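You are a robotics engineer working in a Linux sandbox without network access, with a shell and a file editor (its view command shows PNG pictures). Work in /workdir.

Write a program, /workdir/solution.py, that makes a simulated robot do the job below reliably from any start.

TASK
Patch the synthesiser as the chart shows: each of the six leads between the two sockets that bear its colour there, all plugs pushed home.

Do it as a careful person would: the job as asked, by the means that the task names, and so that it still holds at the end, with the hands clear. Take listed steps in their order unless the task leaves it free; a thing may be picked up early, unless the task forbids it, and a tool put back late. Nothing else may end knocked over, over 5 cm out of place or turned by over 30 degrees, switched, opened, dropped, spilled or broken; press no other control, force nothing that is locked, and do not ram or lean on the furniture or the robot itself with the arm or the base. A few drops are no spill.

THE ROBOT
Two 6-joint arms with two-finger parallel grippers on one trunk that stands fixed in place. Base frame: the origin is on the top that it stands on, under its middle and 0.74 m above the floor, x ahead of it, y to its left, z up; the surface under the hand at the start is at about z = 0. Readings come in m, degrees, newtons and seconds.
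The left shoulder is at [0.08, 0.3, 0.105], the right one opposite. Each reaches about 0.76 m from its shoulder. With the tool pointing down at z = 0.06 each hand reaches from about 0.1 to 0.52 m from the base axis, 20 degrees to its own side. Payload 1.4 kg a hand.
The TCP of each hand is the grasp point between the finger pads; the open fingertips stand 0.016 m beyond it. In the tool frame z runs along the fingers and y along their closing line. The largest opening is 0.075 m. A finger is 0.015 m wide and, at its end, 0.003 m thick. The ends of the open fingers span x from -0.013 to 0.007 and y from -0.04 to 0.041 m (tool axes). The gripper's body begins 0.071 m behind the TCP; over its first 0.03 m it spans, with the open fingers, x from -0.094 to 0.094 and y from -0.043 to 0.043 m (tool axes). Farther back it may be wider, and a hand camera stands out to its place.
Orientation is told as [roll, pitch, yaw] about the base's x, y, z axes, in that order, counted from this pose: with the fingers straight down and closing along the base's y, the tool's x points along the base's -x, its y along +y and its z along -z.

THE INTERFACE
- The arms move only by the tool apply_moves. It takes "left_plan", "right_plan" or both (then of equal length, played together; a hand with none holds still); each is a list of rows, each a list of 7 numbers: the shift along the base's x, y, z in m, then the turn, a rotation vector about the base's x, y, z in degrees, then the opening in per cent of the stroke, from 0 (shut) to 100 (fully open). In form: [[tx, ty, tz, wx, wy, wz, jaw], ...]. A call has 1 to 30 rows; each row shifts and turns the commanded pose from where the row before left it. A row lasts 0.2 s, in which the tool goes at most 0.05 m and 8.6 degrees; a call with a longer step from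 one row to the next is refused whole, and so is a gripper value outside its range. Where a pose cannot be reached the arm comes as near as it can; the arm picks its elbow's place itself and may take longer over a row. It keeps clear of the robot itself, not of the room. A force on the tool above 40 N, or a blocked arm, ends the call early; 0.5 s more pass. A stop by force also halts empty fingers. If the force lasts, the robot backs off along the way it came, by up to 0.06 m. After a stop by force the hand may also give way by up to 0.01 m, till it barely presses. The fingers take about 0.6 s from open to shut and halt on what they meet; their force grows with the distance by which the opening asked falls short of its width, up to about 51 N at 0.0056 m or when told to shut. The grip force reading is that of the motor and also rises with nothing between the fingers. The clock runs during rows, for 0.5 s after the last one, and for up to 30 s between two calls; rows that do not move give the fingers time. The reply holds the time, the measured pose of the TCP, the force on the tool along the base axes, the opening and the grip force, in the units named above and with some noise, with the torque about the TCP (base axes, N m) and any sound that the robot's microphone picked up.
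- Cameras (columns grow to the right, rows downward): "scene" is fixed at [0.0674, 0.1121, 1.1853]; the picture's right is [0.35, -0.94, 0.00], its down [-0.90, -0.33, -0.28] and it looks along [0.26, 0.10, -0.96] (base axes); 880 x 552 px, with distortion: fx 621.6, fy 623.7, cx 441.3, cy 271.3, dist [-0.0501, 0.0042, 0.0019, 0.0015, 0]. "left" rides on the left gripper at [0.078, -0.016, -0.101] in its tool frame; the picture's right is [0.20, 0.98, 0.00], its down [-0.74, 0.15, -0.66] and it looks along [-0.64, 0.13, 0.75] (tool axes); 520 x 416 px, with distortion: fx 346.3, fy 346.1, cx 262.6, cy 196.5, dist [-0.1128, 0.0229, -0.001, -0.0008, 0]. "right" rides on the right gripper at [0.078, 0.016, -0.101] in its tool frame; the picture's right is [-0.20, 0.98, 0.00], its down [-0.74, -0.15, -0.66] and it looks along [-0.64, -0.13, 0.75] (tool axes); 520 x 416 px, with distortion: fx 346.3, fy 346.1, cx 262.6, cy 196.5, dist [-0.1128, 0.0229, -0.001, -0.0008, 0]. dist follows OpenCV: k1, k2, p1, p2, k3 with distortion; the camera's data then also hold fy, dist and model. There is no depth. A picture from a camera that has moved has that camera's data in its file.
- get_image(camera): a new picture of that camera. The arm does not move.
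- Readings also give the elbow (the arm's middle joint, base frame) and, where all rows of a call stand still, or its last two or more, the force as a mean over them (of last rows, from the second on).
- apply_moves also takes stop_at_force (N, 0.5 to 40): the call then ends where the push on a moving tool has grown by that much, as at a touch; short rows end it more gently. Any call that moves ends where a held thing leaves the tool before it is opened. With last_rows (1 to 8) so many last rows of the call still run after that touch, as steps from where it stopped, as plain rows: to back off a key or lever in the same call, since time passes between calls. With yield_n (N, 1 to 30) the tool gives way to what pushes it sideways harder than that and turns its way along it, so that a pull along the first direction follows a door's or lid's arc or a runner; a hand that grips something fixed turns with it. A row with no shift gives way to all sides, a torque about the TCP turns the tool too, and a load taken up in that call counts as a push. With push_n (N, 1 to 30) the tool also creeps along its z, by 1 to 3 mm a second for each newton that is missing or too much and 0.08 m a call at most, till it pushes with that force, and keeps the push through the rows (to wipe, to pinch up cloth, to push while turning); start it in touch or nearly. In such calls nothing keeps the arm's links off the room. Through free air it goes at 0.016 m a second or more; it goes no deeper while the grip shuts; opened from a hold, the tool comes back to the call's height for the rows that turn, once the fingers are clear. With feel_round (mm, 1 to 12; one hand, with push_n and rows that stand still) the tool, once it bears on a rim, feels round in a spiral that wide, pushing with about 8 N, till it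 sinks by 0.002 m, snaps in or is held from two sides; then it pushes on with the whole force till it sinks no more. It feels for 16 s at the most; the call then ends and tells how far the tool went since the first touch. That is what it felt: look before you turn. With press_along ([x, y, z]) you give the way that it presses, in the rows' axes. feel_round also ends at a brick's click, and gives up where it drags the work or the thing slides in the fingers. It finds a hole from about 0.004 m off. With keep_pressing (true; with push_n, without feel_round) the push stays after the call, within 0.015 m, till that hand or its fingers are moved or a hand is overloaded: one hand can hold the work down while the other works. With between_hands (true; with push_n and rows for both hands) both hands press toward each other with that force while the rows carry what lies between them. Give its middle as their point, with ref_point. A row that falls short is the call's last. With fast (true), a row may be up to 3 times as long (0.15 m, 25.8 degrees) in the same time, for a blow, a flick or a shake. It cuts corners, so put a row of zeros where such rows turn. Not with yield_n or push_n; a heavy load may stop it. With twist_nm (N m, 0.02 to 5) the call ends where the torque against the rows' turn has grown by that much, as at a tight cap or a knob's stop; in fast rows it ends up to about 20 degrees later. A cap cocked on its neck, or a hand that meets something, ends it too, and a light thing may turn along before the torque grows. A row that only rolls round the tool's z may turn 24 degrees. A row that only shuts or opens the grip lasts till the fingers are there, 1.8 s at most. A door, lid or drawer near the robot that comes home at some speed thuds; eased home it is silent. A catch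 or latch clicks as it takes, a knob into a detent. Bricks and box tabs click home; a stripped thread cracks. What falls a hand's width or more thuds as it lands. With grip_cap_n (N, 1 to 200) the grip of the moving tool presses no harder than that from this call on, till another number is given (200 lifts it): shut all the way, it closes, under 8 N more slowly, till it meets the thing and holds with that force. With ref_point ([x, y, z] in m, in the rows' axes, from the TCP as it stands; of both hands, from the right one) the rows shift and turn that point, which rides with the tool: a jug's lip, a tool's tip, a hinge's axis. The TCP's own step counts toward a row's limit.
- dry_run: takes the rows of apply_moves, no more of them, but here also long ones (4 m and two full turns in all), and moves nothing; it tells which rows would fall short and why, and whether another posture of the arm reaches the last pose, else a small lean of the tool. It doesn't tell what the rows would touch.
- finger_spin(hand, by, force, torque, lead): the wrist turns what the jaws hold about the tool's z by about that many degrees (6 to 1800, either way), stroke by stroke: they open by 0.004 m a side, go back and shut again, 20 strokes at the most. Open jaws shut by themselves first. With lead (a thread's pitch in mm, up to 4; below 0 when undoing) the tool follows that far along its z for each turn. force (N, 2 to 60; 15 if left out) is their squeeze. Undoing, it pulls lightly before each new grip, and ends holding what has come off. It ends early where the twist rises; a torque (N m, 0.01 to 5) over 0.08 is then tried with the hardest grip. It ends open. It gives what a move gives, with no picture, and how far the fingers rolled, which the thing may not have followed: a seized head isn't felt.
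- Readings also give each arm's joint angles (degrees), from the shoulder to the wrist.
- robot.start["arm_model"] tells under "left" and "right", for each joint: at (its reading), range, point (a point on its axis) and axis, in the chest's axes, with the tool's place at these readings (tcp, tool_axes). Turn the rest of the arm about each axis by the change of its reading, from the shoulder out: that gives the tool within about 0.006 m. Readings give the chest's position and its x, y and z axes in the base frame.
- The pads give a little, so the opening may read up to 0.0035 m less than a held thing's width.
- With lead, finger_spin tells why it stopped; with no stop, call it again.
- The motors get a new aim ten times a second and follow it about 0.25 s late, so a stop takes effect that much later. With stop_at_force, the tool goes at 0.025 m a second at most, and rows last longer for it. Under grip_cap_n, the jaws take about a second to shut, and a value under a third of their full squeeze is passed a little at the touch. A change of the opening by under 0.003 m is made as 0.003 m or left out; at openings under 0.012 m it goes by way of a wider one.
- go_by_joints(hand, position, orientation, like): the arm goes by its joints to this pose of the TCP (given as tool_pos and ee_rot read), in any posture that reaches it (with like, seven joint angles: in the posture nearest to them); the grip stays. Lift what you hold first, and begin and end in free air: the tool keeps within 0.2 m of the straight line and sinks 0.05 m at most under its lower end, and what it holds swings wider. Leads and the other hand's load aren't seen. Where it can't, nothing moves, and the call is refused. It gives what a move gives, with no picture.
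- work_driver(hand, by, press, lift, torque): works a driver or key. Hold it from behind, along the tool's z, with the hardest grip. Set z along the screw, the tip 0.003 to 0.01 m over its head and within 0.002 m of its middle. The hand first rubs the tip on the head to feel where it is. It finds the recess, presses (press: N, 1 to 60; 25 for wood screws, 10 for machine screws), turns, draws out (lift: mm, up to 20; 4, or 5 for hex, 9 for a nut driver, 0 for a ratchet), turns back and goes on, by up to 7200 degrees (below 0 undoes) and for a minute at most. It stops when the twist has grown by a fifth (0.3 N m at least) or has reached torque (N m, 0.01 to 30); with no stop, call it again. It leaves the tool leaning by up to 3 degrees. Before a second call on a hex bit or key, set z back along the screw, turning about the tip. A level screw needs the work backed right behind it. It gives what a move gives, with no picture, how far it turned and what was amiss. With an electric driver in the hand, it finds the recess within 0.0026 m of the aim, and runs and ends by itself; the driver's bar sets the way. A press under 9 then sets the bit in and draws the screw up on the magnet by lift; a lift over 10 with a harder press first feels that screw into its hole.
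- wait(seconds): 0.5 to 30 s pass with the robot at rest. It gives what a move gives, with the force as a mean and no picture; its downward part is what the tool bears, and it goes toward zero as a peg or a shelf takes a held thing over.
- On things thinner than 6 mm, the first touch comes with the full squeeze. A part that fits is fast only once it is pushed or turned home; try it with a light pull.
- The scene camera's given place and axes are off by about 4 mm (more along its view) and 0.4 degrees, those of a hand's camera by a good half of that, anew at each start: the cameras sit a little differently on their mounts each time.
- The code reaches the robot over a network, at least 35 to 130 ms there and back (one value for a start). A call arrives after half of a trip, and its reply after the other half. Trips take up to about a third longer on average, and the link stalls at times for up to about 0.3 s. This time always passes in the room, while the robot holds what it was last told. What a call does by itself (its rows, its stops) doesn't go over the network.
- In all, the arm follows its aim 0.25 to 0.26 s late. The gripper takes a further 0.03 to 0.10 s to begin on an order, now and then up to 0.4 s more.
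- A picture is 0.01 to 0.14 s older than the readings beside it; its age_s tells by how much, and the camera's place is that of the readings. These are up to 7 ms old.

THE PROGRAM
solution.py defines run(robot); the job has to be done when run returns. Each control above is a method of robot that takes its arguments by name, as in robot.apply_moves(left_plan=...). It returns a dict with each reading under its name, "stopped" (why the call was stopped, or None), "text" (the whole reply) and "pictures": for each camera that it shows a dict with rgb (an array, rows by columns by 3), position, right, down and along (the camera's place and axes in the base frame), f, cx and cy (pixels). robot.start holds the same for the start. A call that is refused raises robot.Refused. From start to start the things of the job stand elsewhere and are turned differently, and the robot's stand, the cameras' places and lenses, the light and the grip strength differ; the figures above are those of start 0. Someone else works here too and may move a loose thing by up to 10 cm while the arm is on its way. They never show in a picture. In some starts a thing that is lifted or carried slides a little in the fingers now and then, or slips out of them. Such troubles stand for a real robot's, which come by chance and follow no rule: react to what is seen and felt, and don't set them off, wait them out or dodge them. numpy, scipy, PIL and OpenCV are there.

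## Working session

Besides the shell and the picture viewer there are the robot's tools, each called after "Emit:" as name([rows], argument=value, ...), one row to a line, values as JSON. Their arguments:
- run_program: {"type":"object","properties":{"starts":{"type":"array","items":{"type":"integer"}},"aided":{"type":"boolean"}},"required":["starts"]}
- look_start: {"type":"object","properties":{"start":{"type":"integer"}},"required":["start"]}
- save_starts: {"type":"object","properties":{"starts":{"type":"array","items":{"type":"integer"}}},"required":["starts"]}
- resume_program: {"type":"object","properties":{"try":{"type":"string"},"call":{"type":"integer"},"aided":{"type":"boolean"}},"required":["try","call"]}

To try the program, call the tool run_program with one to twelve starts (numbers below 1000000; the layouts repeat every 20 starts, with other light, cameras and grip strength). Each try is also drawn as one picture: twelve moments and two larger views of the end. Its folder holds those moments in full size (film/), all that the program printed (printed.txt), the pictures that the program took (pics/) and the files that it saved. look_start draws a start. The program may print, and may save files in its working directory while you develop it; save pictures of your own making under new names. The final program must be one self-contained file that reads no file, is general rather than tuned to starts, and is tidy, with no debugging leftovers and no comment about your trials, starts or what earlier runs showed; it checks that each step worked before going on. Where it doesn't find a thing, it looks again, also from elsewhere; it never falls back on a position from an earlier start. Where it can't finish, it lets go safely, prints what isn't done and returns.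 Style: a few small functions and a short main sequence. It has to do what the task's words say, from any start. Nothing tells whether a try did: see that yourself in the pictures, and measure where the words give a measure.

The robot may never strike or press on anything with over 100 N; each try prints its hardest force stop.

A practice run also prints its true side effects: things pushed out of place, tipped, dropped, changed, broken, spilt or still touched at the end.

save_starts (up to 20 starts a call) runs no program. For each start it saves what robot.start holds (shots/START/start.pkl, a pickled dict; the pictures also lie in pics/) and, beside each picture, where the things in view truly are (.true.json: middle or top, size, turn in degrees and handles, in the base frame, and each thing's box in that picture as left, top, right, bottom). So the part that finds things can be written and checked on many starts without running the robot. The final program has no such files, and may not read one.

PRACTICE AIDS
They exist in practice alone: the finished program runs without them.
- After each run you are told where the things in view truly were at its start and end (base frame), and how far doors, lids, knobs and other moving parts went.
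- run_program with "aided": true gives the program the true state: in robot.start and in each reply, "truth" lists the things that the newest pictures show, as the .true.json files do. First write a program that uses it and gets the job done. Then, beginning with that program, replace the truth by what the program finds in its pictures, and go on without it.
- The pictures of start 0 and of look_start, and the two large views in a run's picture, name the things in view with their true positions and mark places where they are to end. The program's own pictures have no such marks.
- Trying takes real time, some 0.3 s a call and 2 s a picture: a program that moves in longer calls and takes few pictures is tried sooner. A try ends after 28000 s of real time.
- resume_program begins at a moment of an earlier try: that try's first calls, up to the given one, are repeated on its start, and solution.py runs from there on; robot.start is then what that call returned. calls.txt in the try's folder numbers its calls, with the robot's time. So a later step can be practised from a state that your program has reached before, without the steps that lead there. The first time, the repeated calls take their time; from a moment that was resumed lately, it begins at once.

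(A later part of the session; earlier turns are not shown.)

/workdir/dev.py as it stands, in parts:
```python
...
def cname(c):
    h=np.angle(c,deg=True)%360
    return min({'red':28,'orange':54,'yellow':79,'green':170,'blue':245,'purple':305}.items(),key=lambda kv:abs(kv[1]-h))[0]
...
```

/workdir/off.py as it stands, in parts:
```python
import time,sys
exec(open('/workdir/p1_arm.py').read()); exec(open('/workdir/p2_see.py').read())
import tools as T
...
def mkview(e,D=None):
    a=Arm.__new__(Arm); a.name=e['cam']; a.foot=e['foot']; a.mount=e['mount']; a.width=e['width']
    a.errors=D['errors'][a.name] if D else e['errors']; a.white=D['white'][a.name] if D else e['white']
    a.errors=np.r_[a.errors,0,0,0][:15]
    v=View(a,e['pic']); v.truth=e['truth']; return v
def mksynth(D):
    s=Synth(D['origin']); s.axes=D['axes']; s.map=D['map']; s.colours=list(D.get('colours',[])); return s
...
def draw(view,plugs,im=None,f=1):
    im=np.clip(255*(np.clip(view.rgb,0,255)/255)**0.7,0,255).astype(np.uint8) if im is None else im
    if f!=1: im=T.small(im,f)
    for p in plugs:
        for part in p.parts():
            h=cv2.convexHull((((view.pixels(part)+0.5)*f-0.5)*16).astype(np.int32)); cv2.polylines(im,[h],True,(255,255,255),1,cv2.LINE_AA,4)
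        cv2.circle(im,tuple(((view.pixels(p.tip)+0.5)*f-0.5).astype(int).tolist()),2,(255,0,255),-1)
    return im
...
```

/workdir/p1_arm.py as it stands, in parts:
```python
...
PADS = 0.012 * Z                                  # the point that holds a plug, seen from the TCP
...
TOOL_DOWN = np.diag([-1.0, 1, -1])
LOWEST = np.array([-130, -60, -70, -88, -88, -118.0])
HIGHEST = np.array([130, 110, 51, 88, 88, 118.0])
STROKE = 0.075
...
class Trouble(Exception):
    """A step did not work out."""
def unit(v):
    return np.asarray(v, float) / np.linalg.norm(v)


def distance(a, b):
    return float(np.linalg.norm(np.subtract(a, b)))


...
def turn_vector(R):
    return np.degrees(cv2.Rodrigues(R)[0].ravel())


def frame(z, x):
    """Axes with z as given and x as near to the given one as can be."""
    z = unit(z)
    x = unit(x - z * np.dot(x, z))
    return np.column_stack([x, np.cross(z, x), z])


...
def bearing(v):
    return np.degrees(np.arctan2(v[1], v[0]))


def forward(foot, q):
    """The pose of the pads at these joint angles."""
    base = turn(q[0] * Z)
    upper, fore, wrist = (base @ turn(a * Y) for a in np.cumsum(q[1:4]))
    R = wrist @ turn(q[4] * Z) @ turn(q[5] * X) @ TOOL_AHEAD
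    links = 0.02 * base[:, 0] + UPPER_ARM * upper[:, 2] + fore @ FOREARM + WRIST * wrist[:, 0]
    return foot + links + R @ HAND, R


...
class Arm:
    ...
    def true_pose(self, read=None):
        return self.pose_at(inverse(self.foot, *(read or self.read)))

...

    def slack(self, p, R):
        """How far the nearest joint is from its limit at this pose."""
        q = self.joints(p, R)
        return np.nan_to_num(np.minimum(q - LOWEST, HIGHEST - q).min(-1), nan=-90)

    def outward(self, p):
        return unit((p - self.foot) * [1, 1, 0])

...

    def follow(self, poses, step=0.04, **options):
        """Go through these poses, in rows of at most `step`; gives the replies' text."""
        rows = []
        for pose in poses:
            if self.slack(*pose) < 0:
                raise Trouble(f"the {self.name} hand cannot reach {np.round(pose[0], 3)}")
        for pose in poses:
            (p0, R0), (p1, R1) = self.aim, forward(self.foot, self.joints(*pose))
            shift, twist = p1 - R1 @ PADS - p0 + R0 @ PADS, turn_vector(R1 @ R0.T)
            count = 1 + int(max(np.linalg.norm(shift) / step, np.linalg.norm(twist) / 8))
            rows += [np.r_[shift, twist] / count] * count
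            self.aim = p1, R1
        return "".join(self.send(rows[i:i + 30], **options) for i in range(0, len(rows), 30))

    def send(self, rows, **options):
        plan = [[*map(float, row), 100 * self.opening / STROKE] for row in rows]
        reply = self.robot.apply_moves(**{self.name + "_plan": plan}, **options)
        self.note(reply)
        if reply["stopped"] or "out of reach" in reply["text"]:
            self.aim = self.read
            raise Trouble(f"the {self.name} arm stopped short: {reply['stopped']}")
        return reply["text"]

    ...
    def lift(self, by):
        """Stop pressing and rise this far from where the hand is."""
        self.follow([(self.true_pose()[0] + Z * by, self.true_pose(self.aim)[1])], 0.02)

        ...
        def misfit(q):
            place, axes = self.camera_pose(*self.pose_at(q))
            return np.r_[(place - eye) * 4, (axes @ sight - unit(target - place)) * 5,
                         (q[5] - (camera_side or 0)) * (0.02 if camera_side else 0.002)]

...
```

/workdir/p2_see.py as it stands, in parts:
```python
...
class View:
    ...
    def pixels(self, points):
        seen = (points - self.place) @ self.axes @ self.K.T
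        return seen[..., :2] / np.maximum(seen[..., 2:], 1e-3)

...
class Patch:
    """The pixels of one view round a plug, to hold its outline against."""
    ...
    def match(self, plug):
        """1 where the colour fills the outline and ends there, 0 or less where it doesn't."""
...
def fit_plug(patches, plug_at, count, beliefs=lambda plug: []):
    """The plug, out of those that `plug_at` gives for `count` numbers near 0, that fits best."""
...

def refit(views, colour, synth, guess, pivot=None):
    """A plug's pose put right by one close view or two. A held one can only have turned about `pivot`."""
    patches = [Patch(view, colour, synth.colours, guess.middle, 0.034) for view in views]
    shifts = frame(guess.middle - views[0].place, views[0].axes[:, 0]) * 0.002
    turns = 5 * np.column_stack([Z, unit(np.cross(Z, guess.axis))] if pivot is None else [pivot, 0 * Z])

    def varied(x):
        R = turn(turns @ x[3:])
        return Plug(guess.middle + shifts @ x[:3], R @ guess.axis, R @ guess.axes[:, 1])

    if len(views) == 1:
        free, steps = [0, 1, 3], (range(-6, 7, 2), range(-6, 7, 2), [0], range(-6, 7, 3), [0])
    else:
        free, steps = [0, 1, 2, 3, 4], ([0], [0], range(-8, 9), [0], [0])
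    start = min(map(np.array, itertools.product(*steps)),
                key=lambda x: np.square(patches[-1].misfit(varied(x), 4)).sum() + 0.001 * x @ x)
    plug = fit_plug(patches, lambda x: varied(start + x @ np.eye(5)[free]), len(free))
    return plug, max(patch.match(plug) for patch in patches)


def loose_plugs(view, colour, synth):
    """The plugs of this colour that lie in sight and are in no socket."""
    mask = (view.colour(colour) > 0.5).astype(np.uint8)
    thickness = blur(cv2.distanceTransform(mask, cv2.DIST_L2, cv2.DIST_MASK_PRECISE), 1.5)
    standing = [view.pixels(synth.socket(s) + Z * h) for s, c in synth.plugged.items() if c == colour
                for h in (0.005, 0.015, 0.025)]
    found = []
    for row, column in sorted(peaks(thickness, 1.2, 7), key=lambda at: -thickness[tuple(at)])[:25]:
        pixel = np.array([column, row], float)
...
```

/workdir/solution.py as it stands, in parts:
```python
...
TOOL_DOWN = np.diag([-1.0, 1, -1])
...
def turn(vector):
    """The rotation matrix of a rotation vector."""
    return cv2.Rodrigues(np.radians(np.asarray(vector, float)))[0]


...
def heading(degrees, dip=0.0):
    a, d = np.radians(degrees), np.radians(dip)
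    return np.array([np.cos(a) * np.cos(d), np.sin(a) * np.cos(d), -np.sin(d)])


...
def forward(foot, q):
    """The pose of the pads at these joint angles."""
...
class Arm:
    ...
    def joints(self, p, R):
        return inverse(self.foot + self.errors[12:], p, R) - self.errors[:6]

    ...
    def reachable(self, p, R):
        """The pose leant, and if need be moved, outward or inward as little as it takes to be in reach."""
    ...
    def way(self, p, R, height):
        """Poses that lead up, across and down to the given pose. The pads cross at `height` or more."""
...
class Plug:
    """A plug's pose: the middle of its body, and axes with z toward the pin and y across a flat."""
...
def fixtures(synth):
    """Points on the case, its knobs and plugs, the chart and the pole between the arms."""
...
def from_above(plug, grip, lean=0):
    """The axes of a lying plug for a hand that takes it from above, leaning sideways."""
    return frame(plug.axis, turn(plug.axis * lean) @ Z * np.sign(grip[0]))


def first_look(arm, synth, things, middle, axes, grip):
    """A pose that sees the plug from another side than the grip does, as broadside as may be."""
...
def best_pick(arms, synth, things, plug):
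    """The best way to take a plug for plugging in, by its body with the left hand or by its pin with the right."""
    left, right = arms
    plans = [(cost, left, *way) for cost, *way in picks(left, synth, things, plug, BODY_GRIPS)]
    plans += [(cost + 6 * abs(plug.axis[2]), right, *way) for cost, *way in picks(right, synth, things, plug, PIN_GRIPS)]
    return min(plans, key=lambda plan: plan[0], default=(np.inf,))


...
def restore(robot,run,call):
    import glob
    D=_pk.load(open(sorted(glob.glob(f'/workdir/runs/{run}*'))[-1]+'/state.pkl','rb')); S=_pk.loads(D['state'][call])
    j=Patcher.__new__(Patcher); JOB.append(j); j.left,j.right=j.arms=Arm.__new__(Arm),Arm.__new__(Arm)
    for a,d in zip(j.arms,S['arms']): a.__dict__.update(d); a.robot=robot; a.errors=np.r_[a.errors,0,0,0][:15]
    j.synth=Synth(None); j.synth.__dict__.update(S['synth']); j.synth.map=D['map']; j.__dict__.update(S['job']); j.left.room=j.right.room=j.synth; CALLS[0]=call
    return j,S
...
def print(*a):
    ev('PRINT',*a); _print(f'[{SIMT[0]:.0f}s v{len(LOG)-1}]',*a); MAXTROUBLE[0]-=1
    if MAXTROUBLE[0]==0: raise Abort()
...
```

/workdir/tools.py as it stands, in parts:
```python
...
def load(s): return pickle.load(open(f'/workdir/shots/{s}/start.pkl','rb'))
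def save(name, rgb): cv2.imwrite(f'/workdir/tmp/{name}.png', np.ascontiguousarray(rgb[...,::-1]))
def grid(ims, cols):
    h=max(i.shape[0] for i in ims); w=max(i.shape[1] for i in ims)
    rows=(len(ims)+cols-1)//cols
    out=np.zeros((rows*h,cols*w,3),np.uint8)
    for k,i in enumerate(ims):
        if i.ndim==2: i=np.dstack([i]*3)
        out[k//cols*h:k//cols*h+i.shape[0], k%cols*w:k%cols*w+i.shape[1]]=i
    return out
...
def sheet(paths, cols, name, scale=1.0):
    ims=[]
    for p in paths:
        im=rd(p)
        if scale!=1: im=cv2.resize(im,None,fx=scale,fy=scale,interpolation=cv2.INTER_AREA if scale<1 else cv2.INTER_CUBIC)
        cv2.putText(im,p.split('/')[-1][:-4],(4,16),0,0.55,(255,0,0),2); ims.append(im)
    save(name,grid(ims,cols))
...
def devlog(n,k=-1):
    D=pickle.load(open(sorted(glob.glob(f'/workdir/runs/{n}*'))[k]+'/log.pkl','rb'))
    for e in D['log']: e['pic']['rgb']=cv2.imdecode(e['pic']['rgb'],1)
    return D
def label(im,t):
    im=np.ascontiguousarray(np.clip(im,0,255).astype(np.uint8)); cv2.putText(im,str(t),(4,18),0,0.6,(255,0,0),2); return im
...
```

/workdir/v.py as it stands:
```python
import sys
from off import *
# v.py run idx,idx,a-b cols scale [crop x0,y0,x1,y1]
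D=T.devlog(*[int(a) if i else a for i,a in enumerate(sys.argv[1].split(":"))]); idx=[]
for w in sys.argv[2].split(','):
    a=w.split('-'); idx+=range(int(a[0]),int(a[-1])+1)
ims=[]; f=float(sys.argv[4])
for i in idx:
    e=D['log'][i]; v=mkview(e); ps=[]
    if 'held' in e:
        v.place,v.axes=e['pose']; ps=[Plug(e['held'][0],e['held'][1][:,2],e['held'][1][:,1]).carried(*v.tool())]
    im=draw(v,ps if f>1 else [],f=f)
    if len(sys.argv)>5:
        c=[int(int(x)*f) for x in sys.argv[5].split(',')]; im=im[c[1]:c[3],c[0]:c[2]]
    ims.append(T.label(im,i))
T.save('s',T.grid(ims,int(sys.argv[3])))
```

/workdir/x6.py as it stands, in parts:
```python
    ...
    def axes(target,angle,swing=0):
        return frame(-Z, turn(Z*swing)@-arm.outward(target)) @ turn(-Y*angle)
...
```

```bash
cd /workdir && python3 sum.py 038 | cut -c1-420; nproc; free -g
```

```text
## 038_start0
c49 red: v25[424 -95 5] h-180 d1 Ra114 M180 <None ['left hand out of reach, approached as far a> 
    !! c64 v25 the left arm stopped short: None.
   c66 red: v29[420 -101 8] h-178 d-2 Ra114 M180 v30l1H(-1,-2,-7)t1m.96...-0.9|(3.8,1.0)T1....-8.4 push1 => (00) 254/336
c119 red: v43[366 584 23] h114 d8 La80 M210 v46r1H(6,-4,-7)t11m.94 v47r2H(-1,6,1)t9m.95 rw126 v49r2H(0,2,1)t31m.92 rw042 v50l1H(5,-1,-1)t2m.91 v51l2H(4,20,-1)t4m.75....8.6|(16.1,5.4)T6...-0.9|(2.1,0.4)T3..-0.8|(2.5,0.2)T3..-1.0|(-0.5,-0.4)T3..-0.5|(1.8,1.5)T3..-1.1|(0.8,-1.8)T2....-0.7|(4.7,1.9)T3....-1.9|(-1.8,-0.6)T2 
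    !! c251 v82 the pin did not go into the socket.
   c255 red: v86[307 529 24] h-133 d-4 lw153 La90 M210 rw024 v90l2H(2,14,0)t2m.82 lw144. 
    !! c296 v91 the plug is not in the fingers.
   c300 red: v95[296 530 18] h-125 d2 La80 M210 v98r1H(7,-4,-7)t14m.85 v99r2H(-3,11,-6)t1m.88 rw129 v101r2H(-4,5,-7)t3m.93 rw12 
    !! c346 v101 the right hand did not get hold of the plug.
   c352 red: v105[271 513 24] h-139 d-18 La100 M210 v109l2H(4,14,1)t6m.73. 
    !! c394 v110 the plug is not in the fingers.
## 038_start14
 <None ['right hand out of reach, approached as far >
## 038_start3
c40 red: v22[362 -243 4] h-173 d-1 Ra114 M242 v23l1H(2,-2,-6)t2m.93 
    !! c65 v24 the right hand cannot reach [0.358 -0.19 0.18].
   c71 red: v28[166 19 19] h47 d0 La90 M210....0.2|(3.7,0.2)T0..-7.9 push1 => (00) 288/465
c134 red: v43[305 468 22] h106 d9 La90 M198 v44r1H(4,-0,-1)t17m.83...-6.0 push1 => (10) 376/617
c182 yellow: v54[203 436 19] h179 d5 La90 M317 v57l1H(5,-1,-2)t2m.90..-4.2 push2 => (01) 466/786
c231 yellow: v64[328 420 21] h124 d25 v64l2L(-2,-0,-0)t21m.84 La90 M193 v65r1H(0,0,0)t21m.84....2.2|(4.1,-2.8)T1..-5.3 push2 => (30) 569/994
c292 blue: v79[395 -351 4] h-174 d-5 Ra114 M274 v80l1H(3,-3,-10)t5m.97 
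    !! c316 v81 the right hand cannot reach [0.358 -0.192 0.18].
   c322 blue: v85[210 40 23] h-167 d9 La90 M204 v90l1H(7,-1,3)t1m.86 lw12....0.4|(-0.0,-2.7)T0....-0.7|(6.9,-3.2)T1....-4.7 push2 => (40) 767/1341
c411 blue: v109[329 -105 22] h-129 d10 La70 M122 rw025 v112l1H(6,-2,-3)t1m.95 v113l2H(0,5,-2)t1m.90...2.0|(4.3,-0.5)T2...-8.3 push1 => (11) 858/1486
c468 purple: v124[419 -392 4] h157 d-5 Ra114 M369 v125l1H(2,-2,-8)t3m.93 
    !! c494 v126 the right hand cannot reach [0.36 -0.19 0.177].
   c500 purple: v130[181 31 29] h80 d31 La60 M206 v133l1H(6,0,4)t1m.92 <None ["left hand out of reach, approached as far a> 
    !! c539 v134 the left arm stopped short: None.
## 038_start7
c37 red: v20[390 -322 6] h180 d1 Ra114 M253..-6.8 push1 => (00) 169/241
c74 red: v28[331 415 22] h132 d14 La90 M165 v29r1H(-2,-1,-2)t17m.89 v30r2H(0,6,-4)t1m.90 rw103...-9.5 push4 => (10) 273/437
c136 yellow: v41[229 383 20] h-179 d-3 La90 M269 
    !! c165 v44 the left hand cannot reach [0.249 0.214 0.183].
   c170 yellow: v48[216 -44 19] h-82 d42 v48l2L(1,-0,-5)t7m.65 La-45 M185 v49r1H(-6,2,3)t45m.87 rw032 v51l1H(0,-2,-5)t1m.94 
    !! c206 v52 the right hand cannot reach [0.313 -0.185 0.179].
   c211 yellow: v56[248 110 26] h116 d28 La70l-12 M213...0.7|(3.3,-0.8)T1..-6.4 push1 => (01) 525/836
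c269 yellow: v70[368 420 19] h47 d1 lw154 La-75 M161 v74l2H(1,9,-3)t3m.76 lw156..5.2|(6.9,-3.9)T2.-5.6 push2 => (30) 629/1047
c329 blue: v84[522 -364 4] h-164 d-4 Ra114 M385....-4.1 push6 => (40) 724/1214
c376 blue: 
    !! c384 v92 the left arm stopped short: stopped in row 2 (left hand): the force on the tool passed its limit at 40 N (the readings are from after the stop); the commanded pose is now the measured one.
   c384 blue: v96[318 -168 21] h-134 d31 v96l2L(-2,-0,1)t36m.94 La100l12 M128...-6.8 push3 => (11) 852/1384
c438 purple: v107[447 -465 6] h-152 d-7 Ra114 M464....-7.7 push6 => (51) 934/1508
c484 purple: v116l1L(-2,7,-2)t4m.65 v117[310 -277 11] h-96 d19 
    !! c499 v117 the left hand cannot reach [0.31 -0.274 0.038].
   c501 purple: v120l1L(-2,9,-2)t3m.60 v121[315 -277 12] h-100 d11 
    !! c517 v121 the left hand cannot reach [0.316 -0.274 0.038].
2
               total        used        free      shared  buff/cache   available
Mem:               3           0           3           0           0           3
Swap:              0           0           0
```

```bash
cd /workdir && sed -n '140,165p' runs/038_start7/ev.txt | cut -c1-200; ls runs/038_start7 runs/038_start7/film; python3 v.py 038:3 91,92,93,94 2 1
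```

```text
705/1162 c359 v87 held_plug T1/125/z91 lean15 blue [1.9 1.  0.4] a16 m0.92 tip(4, 0)[-1.   1.2  6.1] tilt0 F3.7
707/1168 c361 v88 held_plug T1/125/z94 lean16 blue [2.  0.9 0.5] a16 m0.92 tip(4, 0)[ 0.8 -0.3  8.4] tilt0 F-1.4
709/1173 c363 v89 held_plug T1/125/z90 lean16 blue [2.  1.  0.5] a16 m0.92 tip(4, 0)[ 1.7 -1.   4.8] tilt1 F1.6
710/1178 c365 v90 held_plug T1/125/z85 lean16 blue [1.9 1.  0.4] a16 m0.92 tip(4, 0)[0.2 0.3 0.2] tilt0 F3.4
714/1187 c367 v90 rock 14 4.4: -4.1/5 False
720/1206 c373 v90   ! None ['heard: snap']
720/1206 c373 v90 rock 19 -4.1: -9.1/12 -9.9/12 -10.5/11 -11.2/13 -11.2/16 -15.0/12 True
724/1214 c376 v90 plug_in ===== blue (4, 0)
724/1214 c376 v90 ----- start blue
732/1220 c379 v91 loose_plugs blue [ 317. -169.   21.] h-137 d21
739/1227 c381 v92 fit_loose_plug [ 317. -169.   18.] h-137 d-2 m0.84
753/1235 c384 v92   ! stopped in row 2 (left hand): the force on the tool passed its limit at 40 N (the readings are from after the stop); the commanded pose is now the measured one ['stops so far: 1,
753/1235 c384 v92 PRINT Lead between sockets (4, 0) and (1, 1): the left arm stopped short: stopped in row 2 (left hand): the force on the tool passed its limit at 40 N (the readings are from after th
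753/1235 c384 v92 ----- start blue
760/1238 c385 v92   ! None ['stops so far: 1, the hardest at 40 N']
761/1239 c386 v92   ! None ['stops so far: 1, the hardest at 40 N']
764/1241 c387 v92   ! None ['stops so far: 1, the hardest at 40 N']
764/1242 c388 v93 loose_plugs blue [ 316. -169.   21.] h-139 d20
771/1246 c389 v93   ! None ['stops so far: 1, the hardest at 40 N']
771/1248 c390 v94 fit_loose_plug [ 317. -169.   18.] h-139 d-5 m0.82
776/1252 c391 v94   ! None ['stops so far: 1, the hardest at 40 N']
783/1255 c392 v94   ! None ['stops so far: 1, the hardest at 40 N']
784/1256 c393 v94   ! None ['stops so far: 1, the hardest at 40 N']
786/1257 c394 v94   ! None ['stops so far: 1, the hardest at 40 N']
786/1258 c395 v95 refit l1L d[-0.6  1.2 -1.6] t0 m0.93 [ 319. -168.   18.] h-139 d-5 err[-2.  1. -2.] T90/222
788/1260 c396 v95   ! None ['stops so far: 1, the hardest at 40 N']
runs/038_start7:
calls.txt
ev.txt
film
film.png
log.pkl
pics
printed.txt
solution.py
state.pkl

runs/038_start7/film:
00_0s.png
01_44s.png
02_76s.png
03_117s.png
04_176s.png
05_220s.png
06_314s.png
07_397s.png
08_567s.png
09_783s.png
10_873s.png
11_1017s.png
```

View /workdir/tmp/s.png

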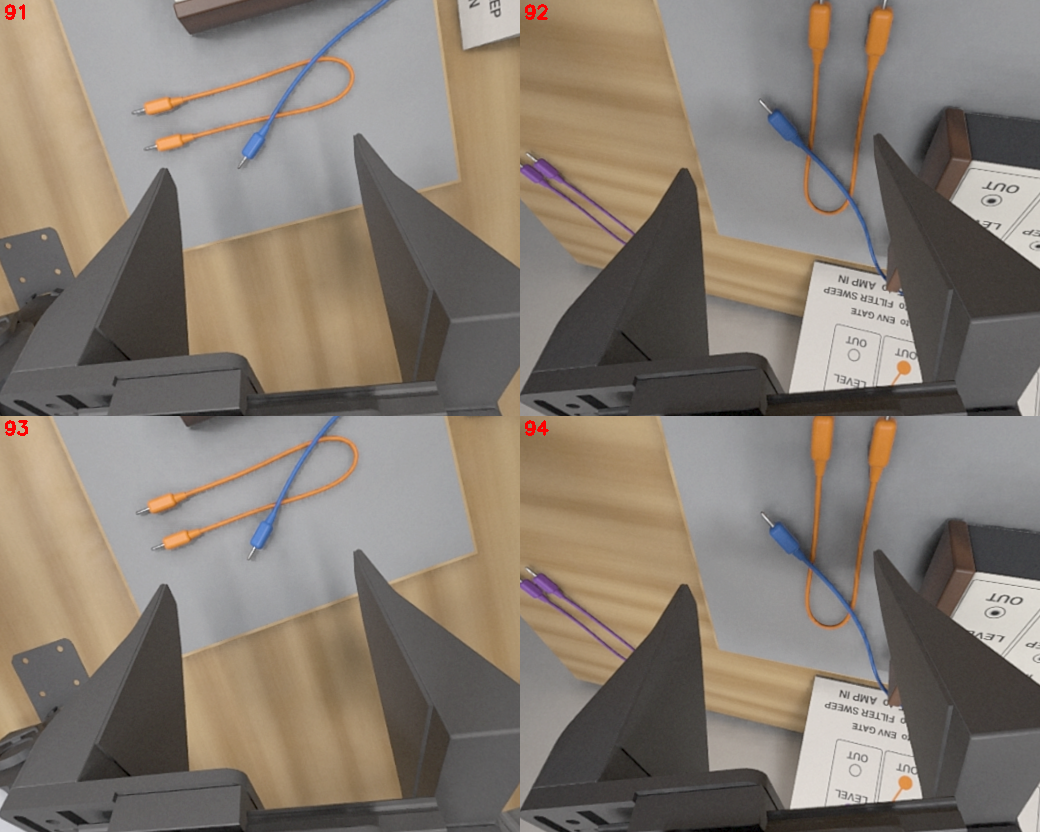

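```bash
cd /workdir && cat > t22.py <<'E'
import pickle,glob
exec(open('solution.py').read())
j,S=restore(None,'038_start7',376)
s=j.synth; L=j.left
plug=Plug([0.317,-0.169,0.018],heading(-137,-2))
th=fixtures(s)
cost,arm,grip,lean=best_pick(j.arms,s,th,plug); print(cost,arm.name,grip,lean)
p=np.array([0.22,0.45,0.22]); R=turn(Z*45)@turn(-Y*30)@TOOL_DOWN
L.read=forward(L.foot,L.joints(*L.reachable(p,R)))
pose=first_look(L,s,th,plug.middle,from_above(plug,grip,lean),grip)
for i,w in enumerate(L.way(*pose,0.16)): print(i,w[0].round(3),L.joints(*w).round())
E
python3 t22.py
```

```text
[0s v-1] 0.442472632925234 left (100, -0.002) 12
[0s v-1] 0 [0.247 0.443 0.217] [ 39. -24.  11.  70.   0.  -7.]
[0s v-1] 1 [0.275 0.431 0.214] [ 33. -22.  11.  68.   1. -12.]
[0s v-1] 2 [0.302 0.416 0.211] [ 27. -20.  11.  65.   2. -18.]
[0s v-1] 3 [0.327 0.396 0.208] [ 22. -17.  10.  63.   3. -24.]Traceback (most recent call last):
  File "/workdir/t22.py", line 11, in <module>
    for i,w in enumerate(L.way(*pose,0.16)): print(i,w[0].round(3),L.joints(*w).round())
                                             ~~~~~^^^^^^^^^^^^^^^^^^^^^^^^^^^^^^^^^^^^^^
  File "<string>", line 1394, in print
Abort
```

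```bash
cd /workdir && sed -i 's/^j,S=restore/print=_print\nj,S=restore/' t22.py && python3 t22.py
```

```text
0.442472632925234 left (100, -0.002) 12
0 [0.247 0.443 0.217] [ 39. -24.  11.  70.   0.  -7.]
1 [0.275 0.431 0.214] [ 33. -22.  11.  68.   1. -12.]
2 [0.302 0.416 0.211] [ 27. -20.  11.  65.   2. -18.]
3 [0.327 0.396 0.208] [ 22. -17.  10.  63.   3. -24.]
4 [0.351 0.372 0.205] [ 16. -15.  10.  61.   4. -30.]
5 [0.373 0.344 0.202] [ 10. -13.  10.  59.   5. -35.]
6 [0.392 0.312 0.199] [  3. -11.   9.  56.   7. -41.]
7 [0.408 0.277 0.196] [ -3.  -9.   9.  54.   8. -47.]
8 [0.42  0.239 0.193] [ -9.  -7.   8.  52.   9. -53.]
9 [0.427 0.198 0.19 ] [-15.  -5.   8.  50.  10. -59.]
10 [0.43  0.155 0.187] [-21.  -3.   7.  48.  11. -65.]
11 [0.428 0.111 0.184] [-28.  -1.   6.  47.  12. -71.]
12 [0.42  0.065 0.186] [-34.   2.   4.  46.  14. -77.]
13 [0.407 0.02  0.187] [-40.   4.   2.  45.  15. -83.]
14 [ 0.388 -0.026  0.188] [-47.   7.   0.  44.  16. -89.]
15 [ 0.363 -0.07   0.176] [-53.   9.   1.  40.  17. -95.]
16 [ 0.332 -0.112  0.173] [ -59.   11.    0.   39.   19. -101.]
17 [ 0.296 -0.152  0.166] [ -66.   14.   -1.   36.   20. -107.]
18 [ 0.296 -0.152  0.106] [ -66.   15.   11.   23.   20. -107.]
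19 [ 0.296 -0.152  0.077] [ -66.   17.   16.   17.   20. -107.]
20 [ 0.296 -0.152  0.047] [ -66.   20.   20.   10.   20. -107.]
```

```bash
cd /workdir && sed -n '374,396p' runs/038_start7/calls.txt | tr '\n' ';'; cat runs/038_start7/printed.txt | cut -c1-300; python3 -c "
import tools as T
T.sheet(['runs/038_start7/film/09_783s.png','runs/038_start7/film/10_873s.png'],2,'s',0.8)"
```

```text
374 721.1 s apply_moves;375 722.2 s apply_moves;376 723.6 s apply_moves;377 728.7 s apply_moves;378 732.2 s apply_moves;379 732.4 s get_image;380 739.0 s apply_moves;381 739.2 s get_image;382 744.9 s apply_moves;383 751.6 s apply_moves;384 752.9 s apply_moves;385 759.7 s apply_moves;386 760.6 s apply_moves;387 764.1 s apply_moves;388 764.2 s get_image;389 771.0 s apply_moves;390 771.1 s get_image;391 776.5 s apply_moves;392 783.4 s apply_moves;393 784.4 s apply_moves;394 785.5 s apply_moves;395 785.7 s get_image;396 788.1 s apply_moves;[330s v44] Lead between sockets (0, 1) and (3, 0): the left hand cannot reach [0.249 0.214 0.183].
[408s v52] Lead between sockets (0, 1) and (3, 0): the right hand cannot reach [ 0.313 -0.185  0.179].
[753s v92] Lead between sockets (4, 0) and (1, 1): the left arm stopped short: stopped in row 2 (left hand): the force on the tool passed its limit at 40 N (the readings are from after the stop); the commanded pose is now the measured one.
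[973s v117] Lead between sockets (5, 1) and (3, 1): the left hand cannot reach [ 0.31  -0.274  0.038].
[1016s v121] Lead between sockets (5, 1) and (3, 1): the left hand cannot reach [ 0.316 -0.274  0.038].
ABORT
plugged 7 views 122 calls 517 real 1570
```

View /workdir/tmp/s.png

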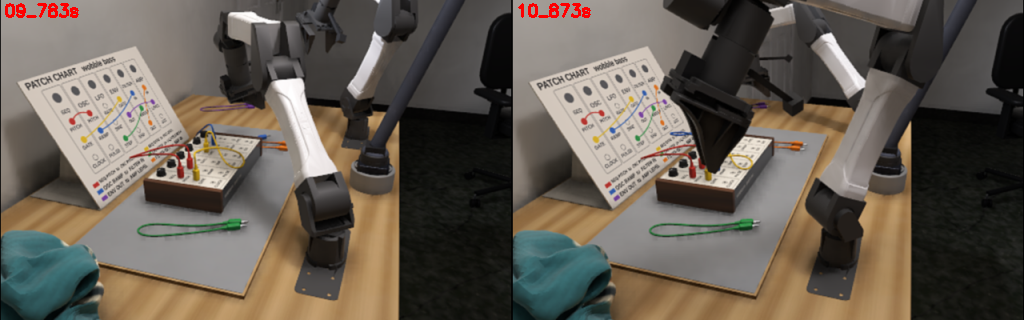

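```bash
cd /workdir && python3 - <<'E'
import tools as T, numpy as np
s=T.load(0) if False else None
import pickle,glob
d=pickle.load(open(sorted(glob.glob('shots/*/start.pkl'))[0],'rb'))
print(d['arm_model']['left']['range'], d['arm_model']['left']['at'])
for r in sorted(glob.glob('runs/03[78]*')):
    D=pickle.load(open(r+'/log.pkl','rb'))
    print(r,len(D['log']),sum('guess' in e and 'pivot' in e for e in D['log']), set(e['tag'] for e in D['log']))
E
cat e20.py; grep -h "out of reach" runs/038*/ev.txt | cut -c1-300
```

```text
[[-148.0, 173.0], [-88.0, 118.0], [0.0, 0.0], [2.0, 175.0], [-88.0, 88.0], [2.0, 178.0], [-118.0, 118.0]] [0.4, 25.49, 0.0, 78.62, 76.53, 89.66, 0.41]
runs/037_start0 75 0 {'look_at<measure', 'hand_over<stand_up', 'look_at<chart', 'look_at<survey', 'sight_tip<_h', 'look_at<find', 'sight_tip<steer', 'take<g'}
runs/037_start10 200 0 {'look_at<measure', 'hand_over<stand_up', 'look_at<chart', 'look_at<survey', 'sight_tip<_h', 'look_at<find', 'sight_tip<push_home', 'sight_tip<steer', 'take<g'}
runs/037_start3 36 0 {'look_at<measure', 'look_at<chart', 'look_at<survey', 'look_at<find', 'take<g'}
runs/037_start7 124 0 {'look_at<measure', 'hand_over<stand_up', 'look_at<chart', 'look_at<survey', 'sight_tip<_h', 'look_at<find', 'sight_tip<push_home', 'sight_tip<steer', 'take<g'}
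runs/038_start0 111 36 {'seize<hand_over', 'look_at<measure', 'look_at<chart', 'look_at<survey', 'seize<take', 'look_at<find', 'sight_tip<push_home', 'sight_tip<steer'}
runs/038_start14 13 0 {'look_at<survey', 'look_at<chart'}
runs/038_start3 135 56 {'seize<hand_over', 'look_at<measure', 'look_at<chart', 'look_at<survey', 'seize<take', 'look_at<find', 'sight_tip<push_home', 'sight_tip<steer'}
runs/038_start7 122 53 {'seize<hand_over', 'look_at<measure', 'look_at<chart', 'look_at<survey', 'seize<take', 'look_at<find', 'sight_tip<push_home', 'sight_tip<steer'}
import sys
from off import *
for run in sys.argv[1:]:
  D=T.devlog(run); s=mksynth(D); print(run,[D['errors'][a][:6].round(1) for a in ('left','right')])
  for i,e in enumerate(D['log']):
    if 'plug' not in e or e['pivot'] is None or e['cam']!='left': continue
    v=mkview(e); v.open=cv2.imdecode(e['open'],0)/255.0; m,ax=e['plug']
    tr=[t for t in e['truth'] if t['name']==cname(e['colour'])+' plug']
    if not tr: continue
    c=np.array(min(tr,key=lambda t:distance(t['centre'],m))['centre'])-ax[:,2]*0.001
    p,ma=refit([v],e['colour'],s,Plug(c,ax[:,2],ax[:,1]),e['pivot'])
    q=inverse(e['foot'],*v.read); R=v.tool()[1]
    print(i,((p.middle-c)@v.axes*1000)[:2].round(1),f'{ma:.2f}',q.round().astype(int),'g',(-R[2]).round(2),np.round(e['force']).astype(int))
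156/148 c64 v25   ! None ['left hand out of reach, approached as far as the arm can: row 20 (row 20: the arm would meet the other arm; short by 0.014 m and 2.0 degrees)']
75/75 c30 v12   ! None ['right hand out of reach, approached as far as the arm can: row 19 (row 19: joint 4 at its end (1 is at the shoulder); short by 0.004 m and 4.0 degrees)']
1015/1698 c539 v134   ! None ["left hand out of reach, approached as far as the arm can: row 23 (row 23: the arm can't take that pose from this posture; short by 0.008 m and 2.0 degrees)"]
```

```bash
cd /workdir && mkdir -p old3 && cp p1_arm.py p2_see.py p3_plan.py p4_job.py dev.py old3/ && python3 - <<'E'
import re
s=open('p1_arm.py').read()
s=s.replace("LOWEST = np.array([-130, -60, -70, -88, -88, -118.0])","LOWEST = np.array([-130, -60, -58, -87, -87, -117.0])")
s=s.replace("HIGHEST = np.array([130, 110, 51, 88, 88, 118.0])","HIGHEST = np.array([130, 110, 51, 87, 87, 117.0])")
old=s[s.index("    def slack(self, p, R):"):s.index("    def outward(self, p):")]
s=s.replace(old,'''    def slack(self, p, R):
        """How far the nearest joint is from its limit at this pose. A stretched elbow has little to give."""
        q = self.joints(p, R)
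        return np.nan_to_num(np.minimum((q - LOWEST) / [1, 1, 2, 1, 1, 1], HIGHEST - q).min(-1), nan=-90)

''')
old=s[s.index("    def follow(self, poses"):s.index("    def send(self, rows")]
s=s.replace(old,'''    def follow(self, poses, step=0.03, **options):
        """Go straight from pose to pose, as far as the joints allow, in rows of about `step`; gives the replies' text."""
        start, aims = self.true_pose(self.aim), [self.aim]
        for end in poses:
            for pose in between(start, end, step):
                if self.slack(*pose) < -10:
                    raise Trouble(f"the {self.name} hand cannot reach {np.round(pose[0], 3)}")
                aims += between(aims[-1], forward(self.foot, np.clip(self.joints(*pose), LOWEST, HIGHEST)), 0.045, 8.4)
            start = end
        rows = [np.r_[p1 - R1 @ PADS - p0 + R0 @ PADS, turn_vector(R1 @ R0.T)] for (p0, R0), (p1, R1) in zip(aims, aims[1:])]
        self.aim = aims[-1]
        return "".join(self.send(rows[i:i + 30], **options) for i in range(0, len(rows), 30))

''')
s=s.replace('''def forward(foot, q):''','''def between(start, end, step, swing=8.0):
    """Poses on the straight way to `end`, at most so far and so many degrees apart."""
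    shift, twist = end[0] - start[0], turn_vector(end[1] @ start[1].T)
    count = 1 + int(max(np.linalg.norm(shift) / step, np.linalg.norm(twist) / swing))
    return [(start[0] + shift * k, turn(twist * k) @ start[1]) for k in np.linspace(0, 1, count + 1)[1:]]


def forward(foot, q):''')
s=s.replace("def follow(self, poses, step=0.03,","def follow(self, poses, step=0.04,")
s=s.replace('''        self.follow([(self.true_pose()[0] + Z * by, self.true_pose(self.aim)[1])], 0.02)''','''        self.follow([(self.true_pose()[0] + Z * by, self.true_pose(self.aim)[1])], 0.02)''')
open('p1_arm.py','w').write(s)

s=open('p2_see.py').read()
old=s[s.index("def refit(views"):s.index("def loose_plugs(")]
s=s.replace(old,'''def refit(view, colour, synth, guess, pivot, firm, stiffness):
    """A plug's pose put right by a close view: shifted across `firm`, and turned most readily about `pivot`."""
    patch = Patch(view, colour, synth.colours, guess.middle, 0.034)
    shifts = frame(firm, view.axes[:, 0])[:, :2] * 0.002
    turns = 5 * np.column_stack([pivot, unit(np.cross(pivot, guess.axis))])

    def varied(x):
        R = turn(turns @ x[2:])
        return Plug(guess.middle + shifts @ x[:2], R @ guess.axis, R @ guess.axes[:, 1])

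    def beliefs(plug):
        """It has not turned much, and fingers hide its front rather than its back."""
        swing, dip = (plug.axis - guess.axis) @ np.column_stack([np.cross(pivot, guess.axis), pivot])
        return [0.2 * swing, stiffness * dip, 13 * ((plug.middle - guess.middle) @ guess.axis + 0.03)]

    start = min(map(np.array, itertools.product(range(-8, 9, 2), range(-8, 9, 2), range(-9, 10, 3), [0])),
                key=lambda x: np.square(patch.misfit(varied(x), 4)).sum() + 0.001 * x @ x)
    plug = fit_plug([patch], lambda x: varied(start + x), 4, beliefs)
    return plug, patch.match(plug)


''')
open('p2_see.py','w').write(s)
E
cat > e21.py <<'E'
import sys
from off import *
# replay of seize view pairs with the sequential single-view refit
ims=[]
for run in sys.argv[1].split(','):
  D=T.devlog(run); s=mksynth(D); L=D['log']; print(run)
  for i,e in enumerate(L[:-1]):
    if not(e['tag'].startswith('seize') and 'guess' in e and L[i+1]['tag']==e['tag'] and L[i+1]['cam']==e['cam']) or L[i].get('done'): continue
    L[i+1]['done']=True
    held=e['pivot'] is not None
    if sys.argv[2]!='all' and (('L' if not held else e['cam'][0]) not in sys.argv[2]): continue
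    g=Plug(e['guess'][0],e['guess'][1][:,2],e['guess'][1][:,1]); pivot=e['pivot'] if held else Z
    line=f"{i} {e['cam'][0]}{'H' if held else 'L'} {cname(e['colour'])[:3]}"; t0=time.time(); p=g
    for k in (0,1):
        v=mkview(L[i+k]); ray=unit(p.middle-v.place)
        firm=ray+pivot*np.sign(ray@pivot)*(k==0)
        q,m=refit(v,e['colour'],s,p,pivot,firm,2 if held else 0.3)
        line+=f" d{((q.middle-p.middle)@p.axes*1000).round().astype(int)} t{np.degrees(np.arccos(min(1,q.axis@p.axis))):.0f} m{m:.2f}"
        p=q
        if len(sys.argv)>3:
            f=1.3;h=75;im=draw(v,[p],f=f); c=(np.clip(v.pixels(p.middle),h,np.subtract(v.size,h))*f).astype(int); H=int(h*f)
            ims.append(T.label(im[c[1]-H:c[1]+H,c[0]-H:c[0]+H],i+k))
    tr=min([t for t in L[i+1]['truth'] if t['name']==cname(e['colour'])+' plug'],key=lambda t:distance(t['centre'],p.middle),default=None)
    if tr:
        o=L[i+1]['plug']
        line+=f" err{((p.middle+p.axis*.001-tr['centre'])@p.axes*1000).round().astype(int)} old{((o[0]+o[1][:,2]*.001-tr['centre'])@p.axes*1000).round().astype(int)} tilt{np.degrees(np.arccos(abs(p.axis[2]))):.0f}/{tr['tilt']} yaw{(bearing(p.axis)-tr['yaw'])%180-90:.0f}"
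    print(re.sub(r'\[\s+','[',re.sub(r' +',' ',line)))
if ims: T.save('s',T.grid(ims,8))
E
sed -i '1a import re' e21.py; time python3 e21.py 038_start0,038_start3,038_start7 lr 1
```

```text
038_start0
30 lH red d[-1 -1 -8] t1 m0.95 d[0 0 0] t1 m0.86 err[1 -4 -6] old[1 -5 -6] tilt50/48 yaw7
44 rH red d[6 2 5] t46 m0.50 d[-4 1 5] t48 m0.66 err[-2 4 0] old[-2 4 -4] tilt63/57 yaw-41
46 rH red d[11 -2 -7] t60 m0.60 d[-1 3 3] t17 m0.71 err[-4 6 -11] old[-6 6 -9] tilt26/57 yaw5
48 rH red d[-1 -2 -6] t18 m0.44 d[-3 4 1] t5 m0.71 err[0 8 -14] old[3 7 -11] tilt54/55 yaw-39
50 lH red d[5 -1 -1] t2 m0.91 d[9 7 9] t4 m0.75 err[4 8 10] old[0 21 1] tilt39/39 yaw37
87 rH red d[-3 3 1] t1 m0.40 d[4 -4 -1] t22 m0.72 err[3 0 -3] old[2 4 -2] tilt51/68 yaw40
89 lH red d[4 0 2] t1 m0.92 d[6 7 9] t4 m0.77 err[2 8 8] old[-2 16 0] tilt38/38 yaw-25
96 rH red d[-2 2 6] t13 m0.42 d[6 0 1] t37 m0.80 err[1 4 -3] old[-3 4 -3] tilt40/59 yaw-18
98 rH red d[11 -2 -7] t54 m0.70 d[-1 4 3] t9 m0.68 err[-4 6 -12] old[-11 11 -15] tilt28/59 yaw5
100 rH red d[-6 -3 -3] t14 m0.74 d[-2 2 1] t4 m0.80 err[-4 7 -20] old[-3 8 -25] tilt61/58 yaw-37
106 rH red d[-2 1 2] t1 m0.40 d[6 1 0] t26 m0.65 err[1 3 -3] old[-2 2 -1] tilt49/72 yaw19
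108 lH red d[1 0 3] t1 m0.90 d[7 6 8] t3 m0.88 err[3 8 8] old[0 16 1] tilt38/38 yaw-57
038_start3
23 lH red d[2 -1 -7] t2 m0.92 d[0 -1 -1] t1 m0.86 err[0 -5 -5] old[-1 -7 -4] tilt46/45 yaw15
29 rH red d[6 1 2] t47 m0.53 d[1 0 -1] t6 m0.62 err[3 -2 -8] old[-2 -2 -6] tilt68/100 yaw17
31 lH red d[4 0 2] t1 m0.92 d[0 1 1] t1 m0.93 err[2 -4 -4] old[2 -3 -4] tilt64/62 yaw48
44 rH red d[12 0 -2] t22 m0.56 d[-2 -1 1] t2 m0.43 err[0 -1 -5] old[-4 -2 -2] tilt40/70 yaw-4
46 lH red d[3 -1 -3] t2 m0.93 d[0 2 2] t1 m0.89 err[0 -5 -2] old[1 -3 -4] tilt55/53 yaw-6
55 rH yel d[7 0 -1] t48 m0.53 d[-1 -1 0] t20 m0.74 err[4 -2 -7] old[-1 0 -6] tilt59/84 yaw26
57 lH yel d[5 0 -2] t2 m0.89 d[1 2 2] t2 m0.90 err[0 -2 -3] old[0 -3 -3] tilt47/46 yaw-90
65 rH yel d[7 1 1] t42 m0.62 d[-1 -2 1] t21 m0.55 err[1 -2 -5] old[-4 -1 -4] tilt40/74 yaw-6
67 lH yel d[3 -1 -4] t0 m0.92 d[0 1 1] t1 m0.89 err[0 -8 -1] old[0 -7 -2] tilt39/40 yaw12
80 lH blu d[3 -1 -10] t5 m0.96 d[0 -1 -1] t1 m0.86 err[-1 -5 -5] old[-1 -7 -3] tilt40/40 yaw20
86 rH blu d[8 0 0] t41 m0.60 d[0 0 0] t15 m0.73 err[4 0 -8] old[-3 4 -9] tilt76/106 yaw43
88 rH blu d[-1 0 -1] t1 m0.48 d[6 0 -1] t36 m0.80 err[-1 3 -13] old[-3 3 -9] tilt77/106 yaw42
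90 lH blu d[7 -1 3] t1 m0.87 d[2 1 1] t2 m0.79 err[1 -9 1] old[2 -6 -1] tilt51/50 yaw-6
110 rH blu d[1 1 4] t4 m0.55 d[1 0 0] t4 m0.82 err[0 1 -5] old[1 0 -5] tilt78/74 yaw28
112 lH blu d[6 -1 -3] t1 m0.95 d[-1 1 1] t1 m0.89 err[-1 -7 -4] old[0 -3 -6] tilt54/53 yaw85
125 lH pur d[2 -1 -8] t4 m0.94 d[0 -1 -1] t1 m0.88 err[-1 -5 -5] old[-1 -8 -3] tilt42/41 yaw25
131 rH pur d[-5 0 -1] t11 m0.67 d[1 1 0] t6 m0.74 err[3 -2 -6] old[3 -2 -6] tilt85/88 yaw2
133 lH pur d[6 0 3] t1 m0.90 d[-1 0 0] t4 m0.91 err[2 -4 -4] old[3 0 -5] tilt65/62 yaw53
038_start7
21 lH red d[0 0 -4] t3 m0.95 d[0 -1 -1] t1 m0.87 err[-1 -4 -3] old[-2 -6 -1] tilt45/44 yaw11
29 rH red d[-3 -1 -3] t17 m0.73 d[6 1 0] t29 m0.75 err[2 0 -7] old[-3 4 -7] tilt66/89 yaw16
31 rH red d[-2 -1 -2] t2 m0.67 d[7 0 -1] t37 m0.68 err[-3 3 -12] old[-4 1 -5] tilt59/88 yaw21
33 lH red d[3 0 0] t1 m0.94 d[0 0 0] t2 m0.91 err[-1 -5 0] old[-1 -4 -1] tilt54/53 yaw73
42 rH yel d[3 -1 -3] t1 m0.58 d[-1 0 0] t14 m0.68 err[4 -2 -5] old[5 -3 -3] tilt89/74 yaw4
49 rH yel d[-5 1 4] t48 m0.79 d[1 -2 -2] t3 m0.69 err[-2 1 0] old[0 0 3] tilt59/118 yaw-4
51 lH yel d[1 -1 -6] t1 m0.94 d[0 -1 -1] t1 m0.85 err[0 -5 -2] old[-1 -7 0] tilt46/46 yaw9
57 rH yel d[8 0 -1] t44 m0.50 d[0 -2 -1] t9 m0.84 err[1 -2 -8] old[-2 -3 -5] tilt57/73 yaw53
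59 lH yel d[0 0 1] t3 m0.90 d[2 -1 -1] t2 m0.90 err[1 -6 1] old[1 -3 -1] tilt50/49 yaw75
71 rH yel d[-1 2 3] t2 m0.61 d[3 -3 -1] t23 m0.64 err[4 -1 0] old[3 5 1] tilt49/109 yaw1
73 lH yel d[2 0 1] t3 m0.79 d[0 -2 -2] t22 m0.35 err[-4 -8 -3] old[-2 3 -4] tilt33/52 yaw-41
85 lH blu d[3 -1 -5] t2 m0.96 d[0 -1 -1] t1 m0.85 err[-1 -5 -3] old[-1 -6 -2] tilt41/39 yaw13
97 rH blu d[0 -1 -2] t2 m0.48 d[5 1 0] t35 m0.71 err[1 0 -8] old[-2 -1 -5] tilt66/91 yaw24
99 lH blu d[3 0 0] t2 m0.92 d[-1 0 0] t2 m0.91 err[-2 -6 -2] old[-1 -3 -3] tilt56/53 yaw-10
108 lH pur d[2 0 -3] t4 m0.93 d[-1 -1 -1] t1 m0.89 err[-2 -5 -4] old[-2 -7 -2] tilt45/44 yaw13
real	1m24.232s
user	1m24.150s
sys	0m0.613s
```

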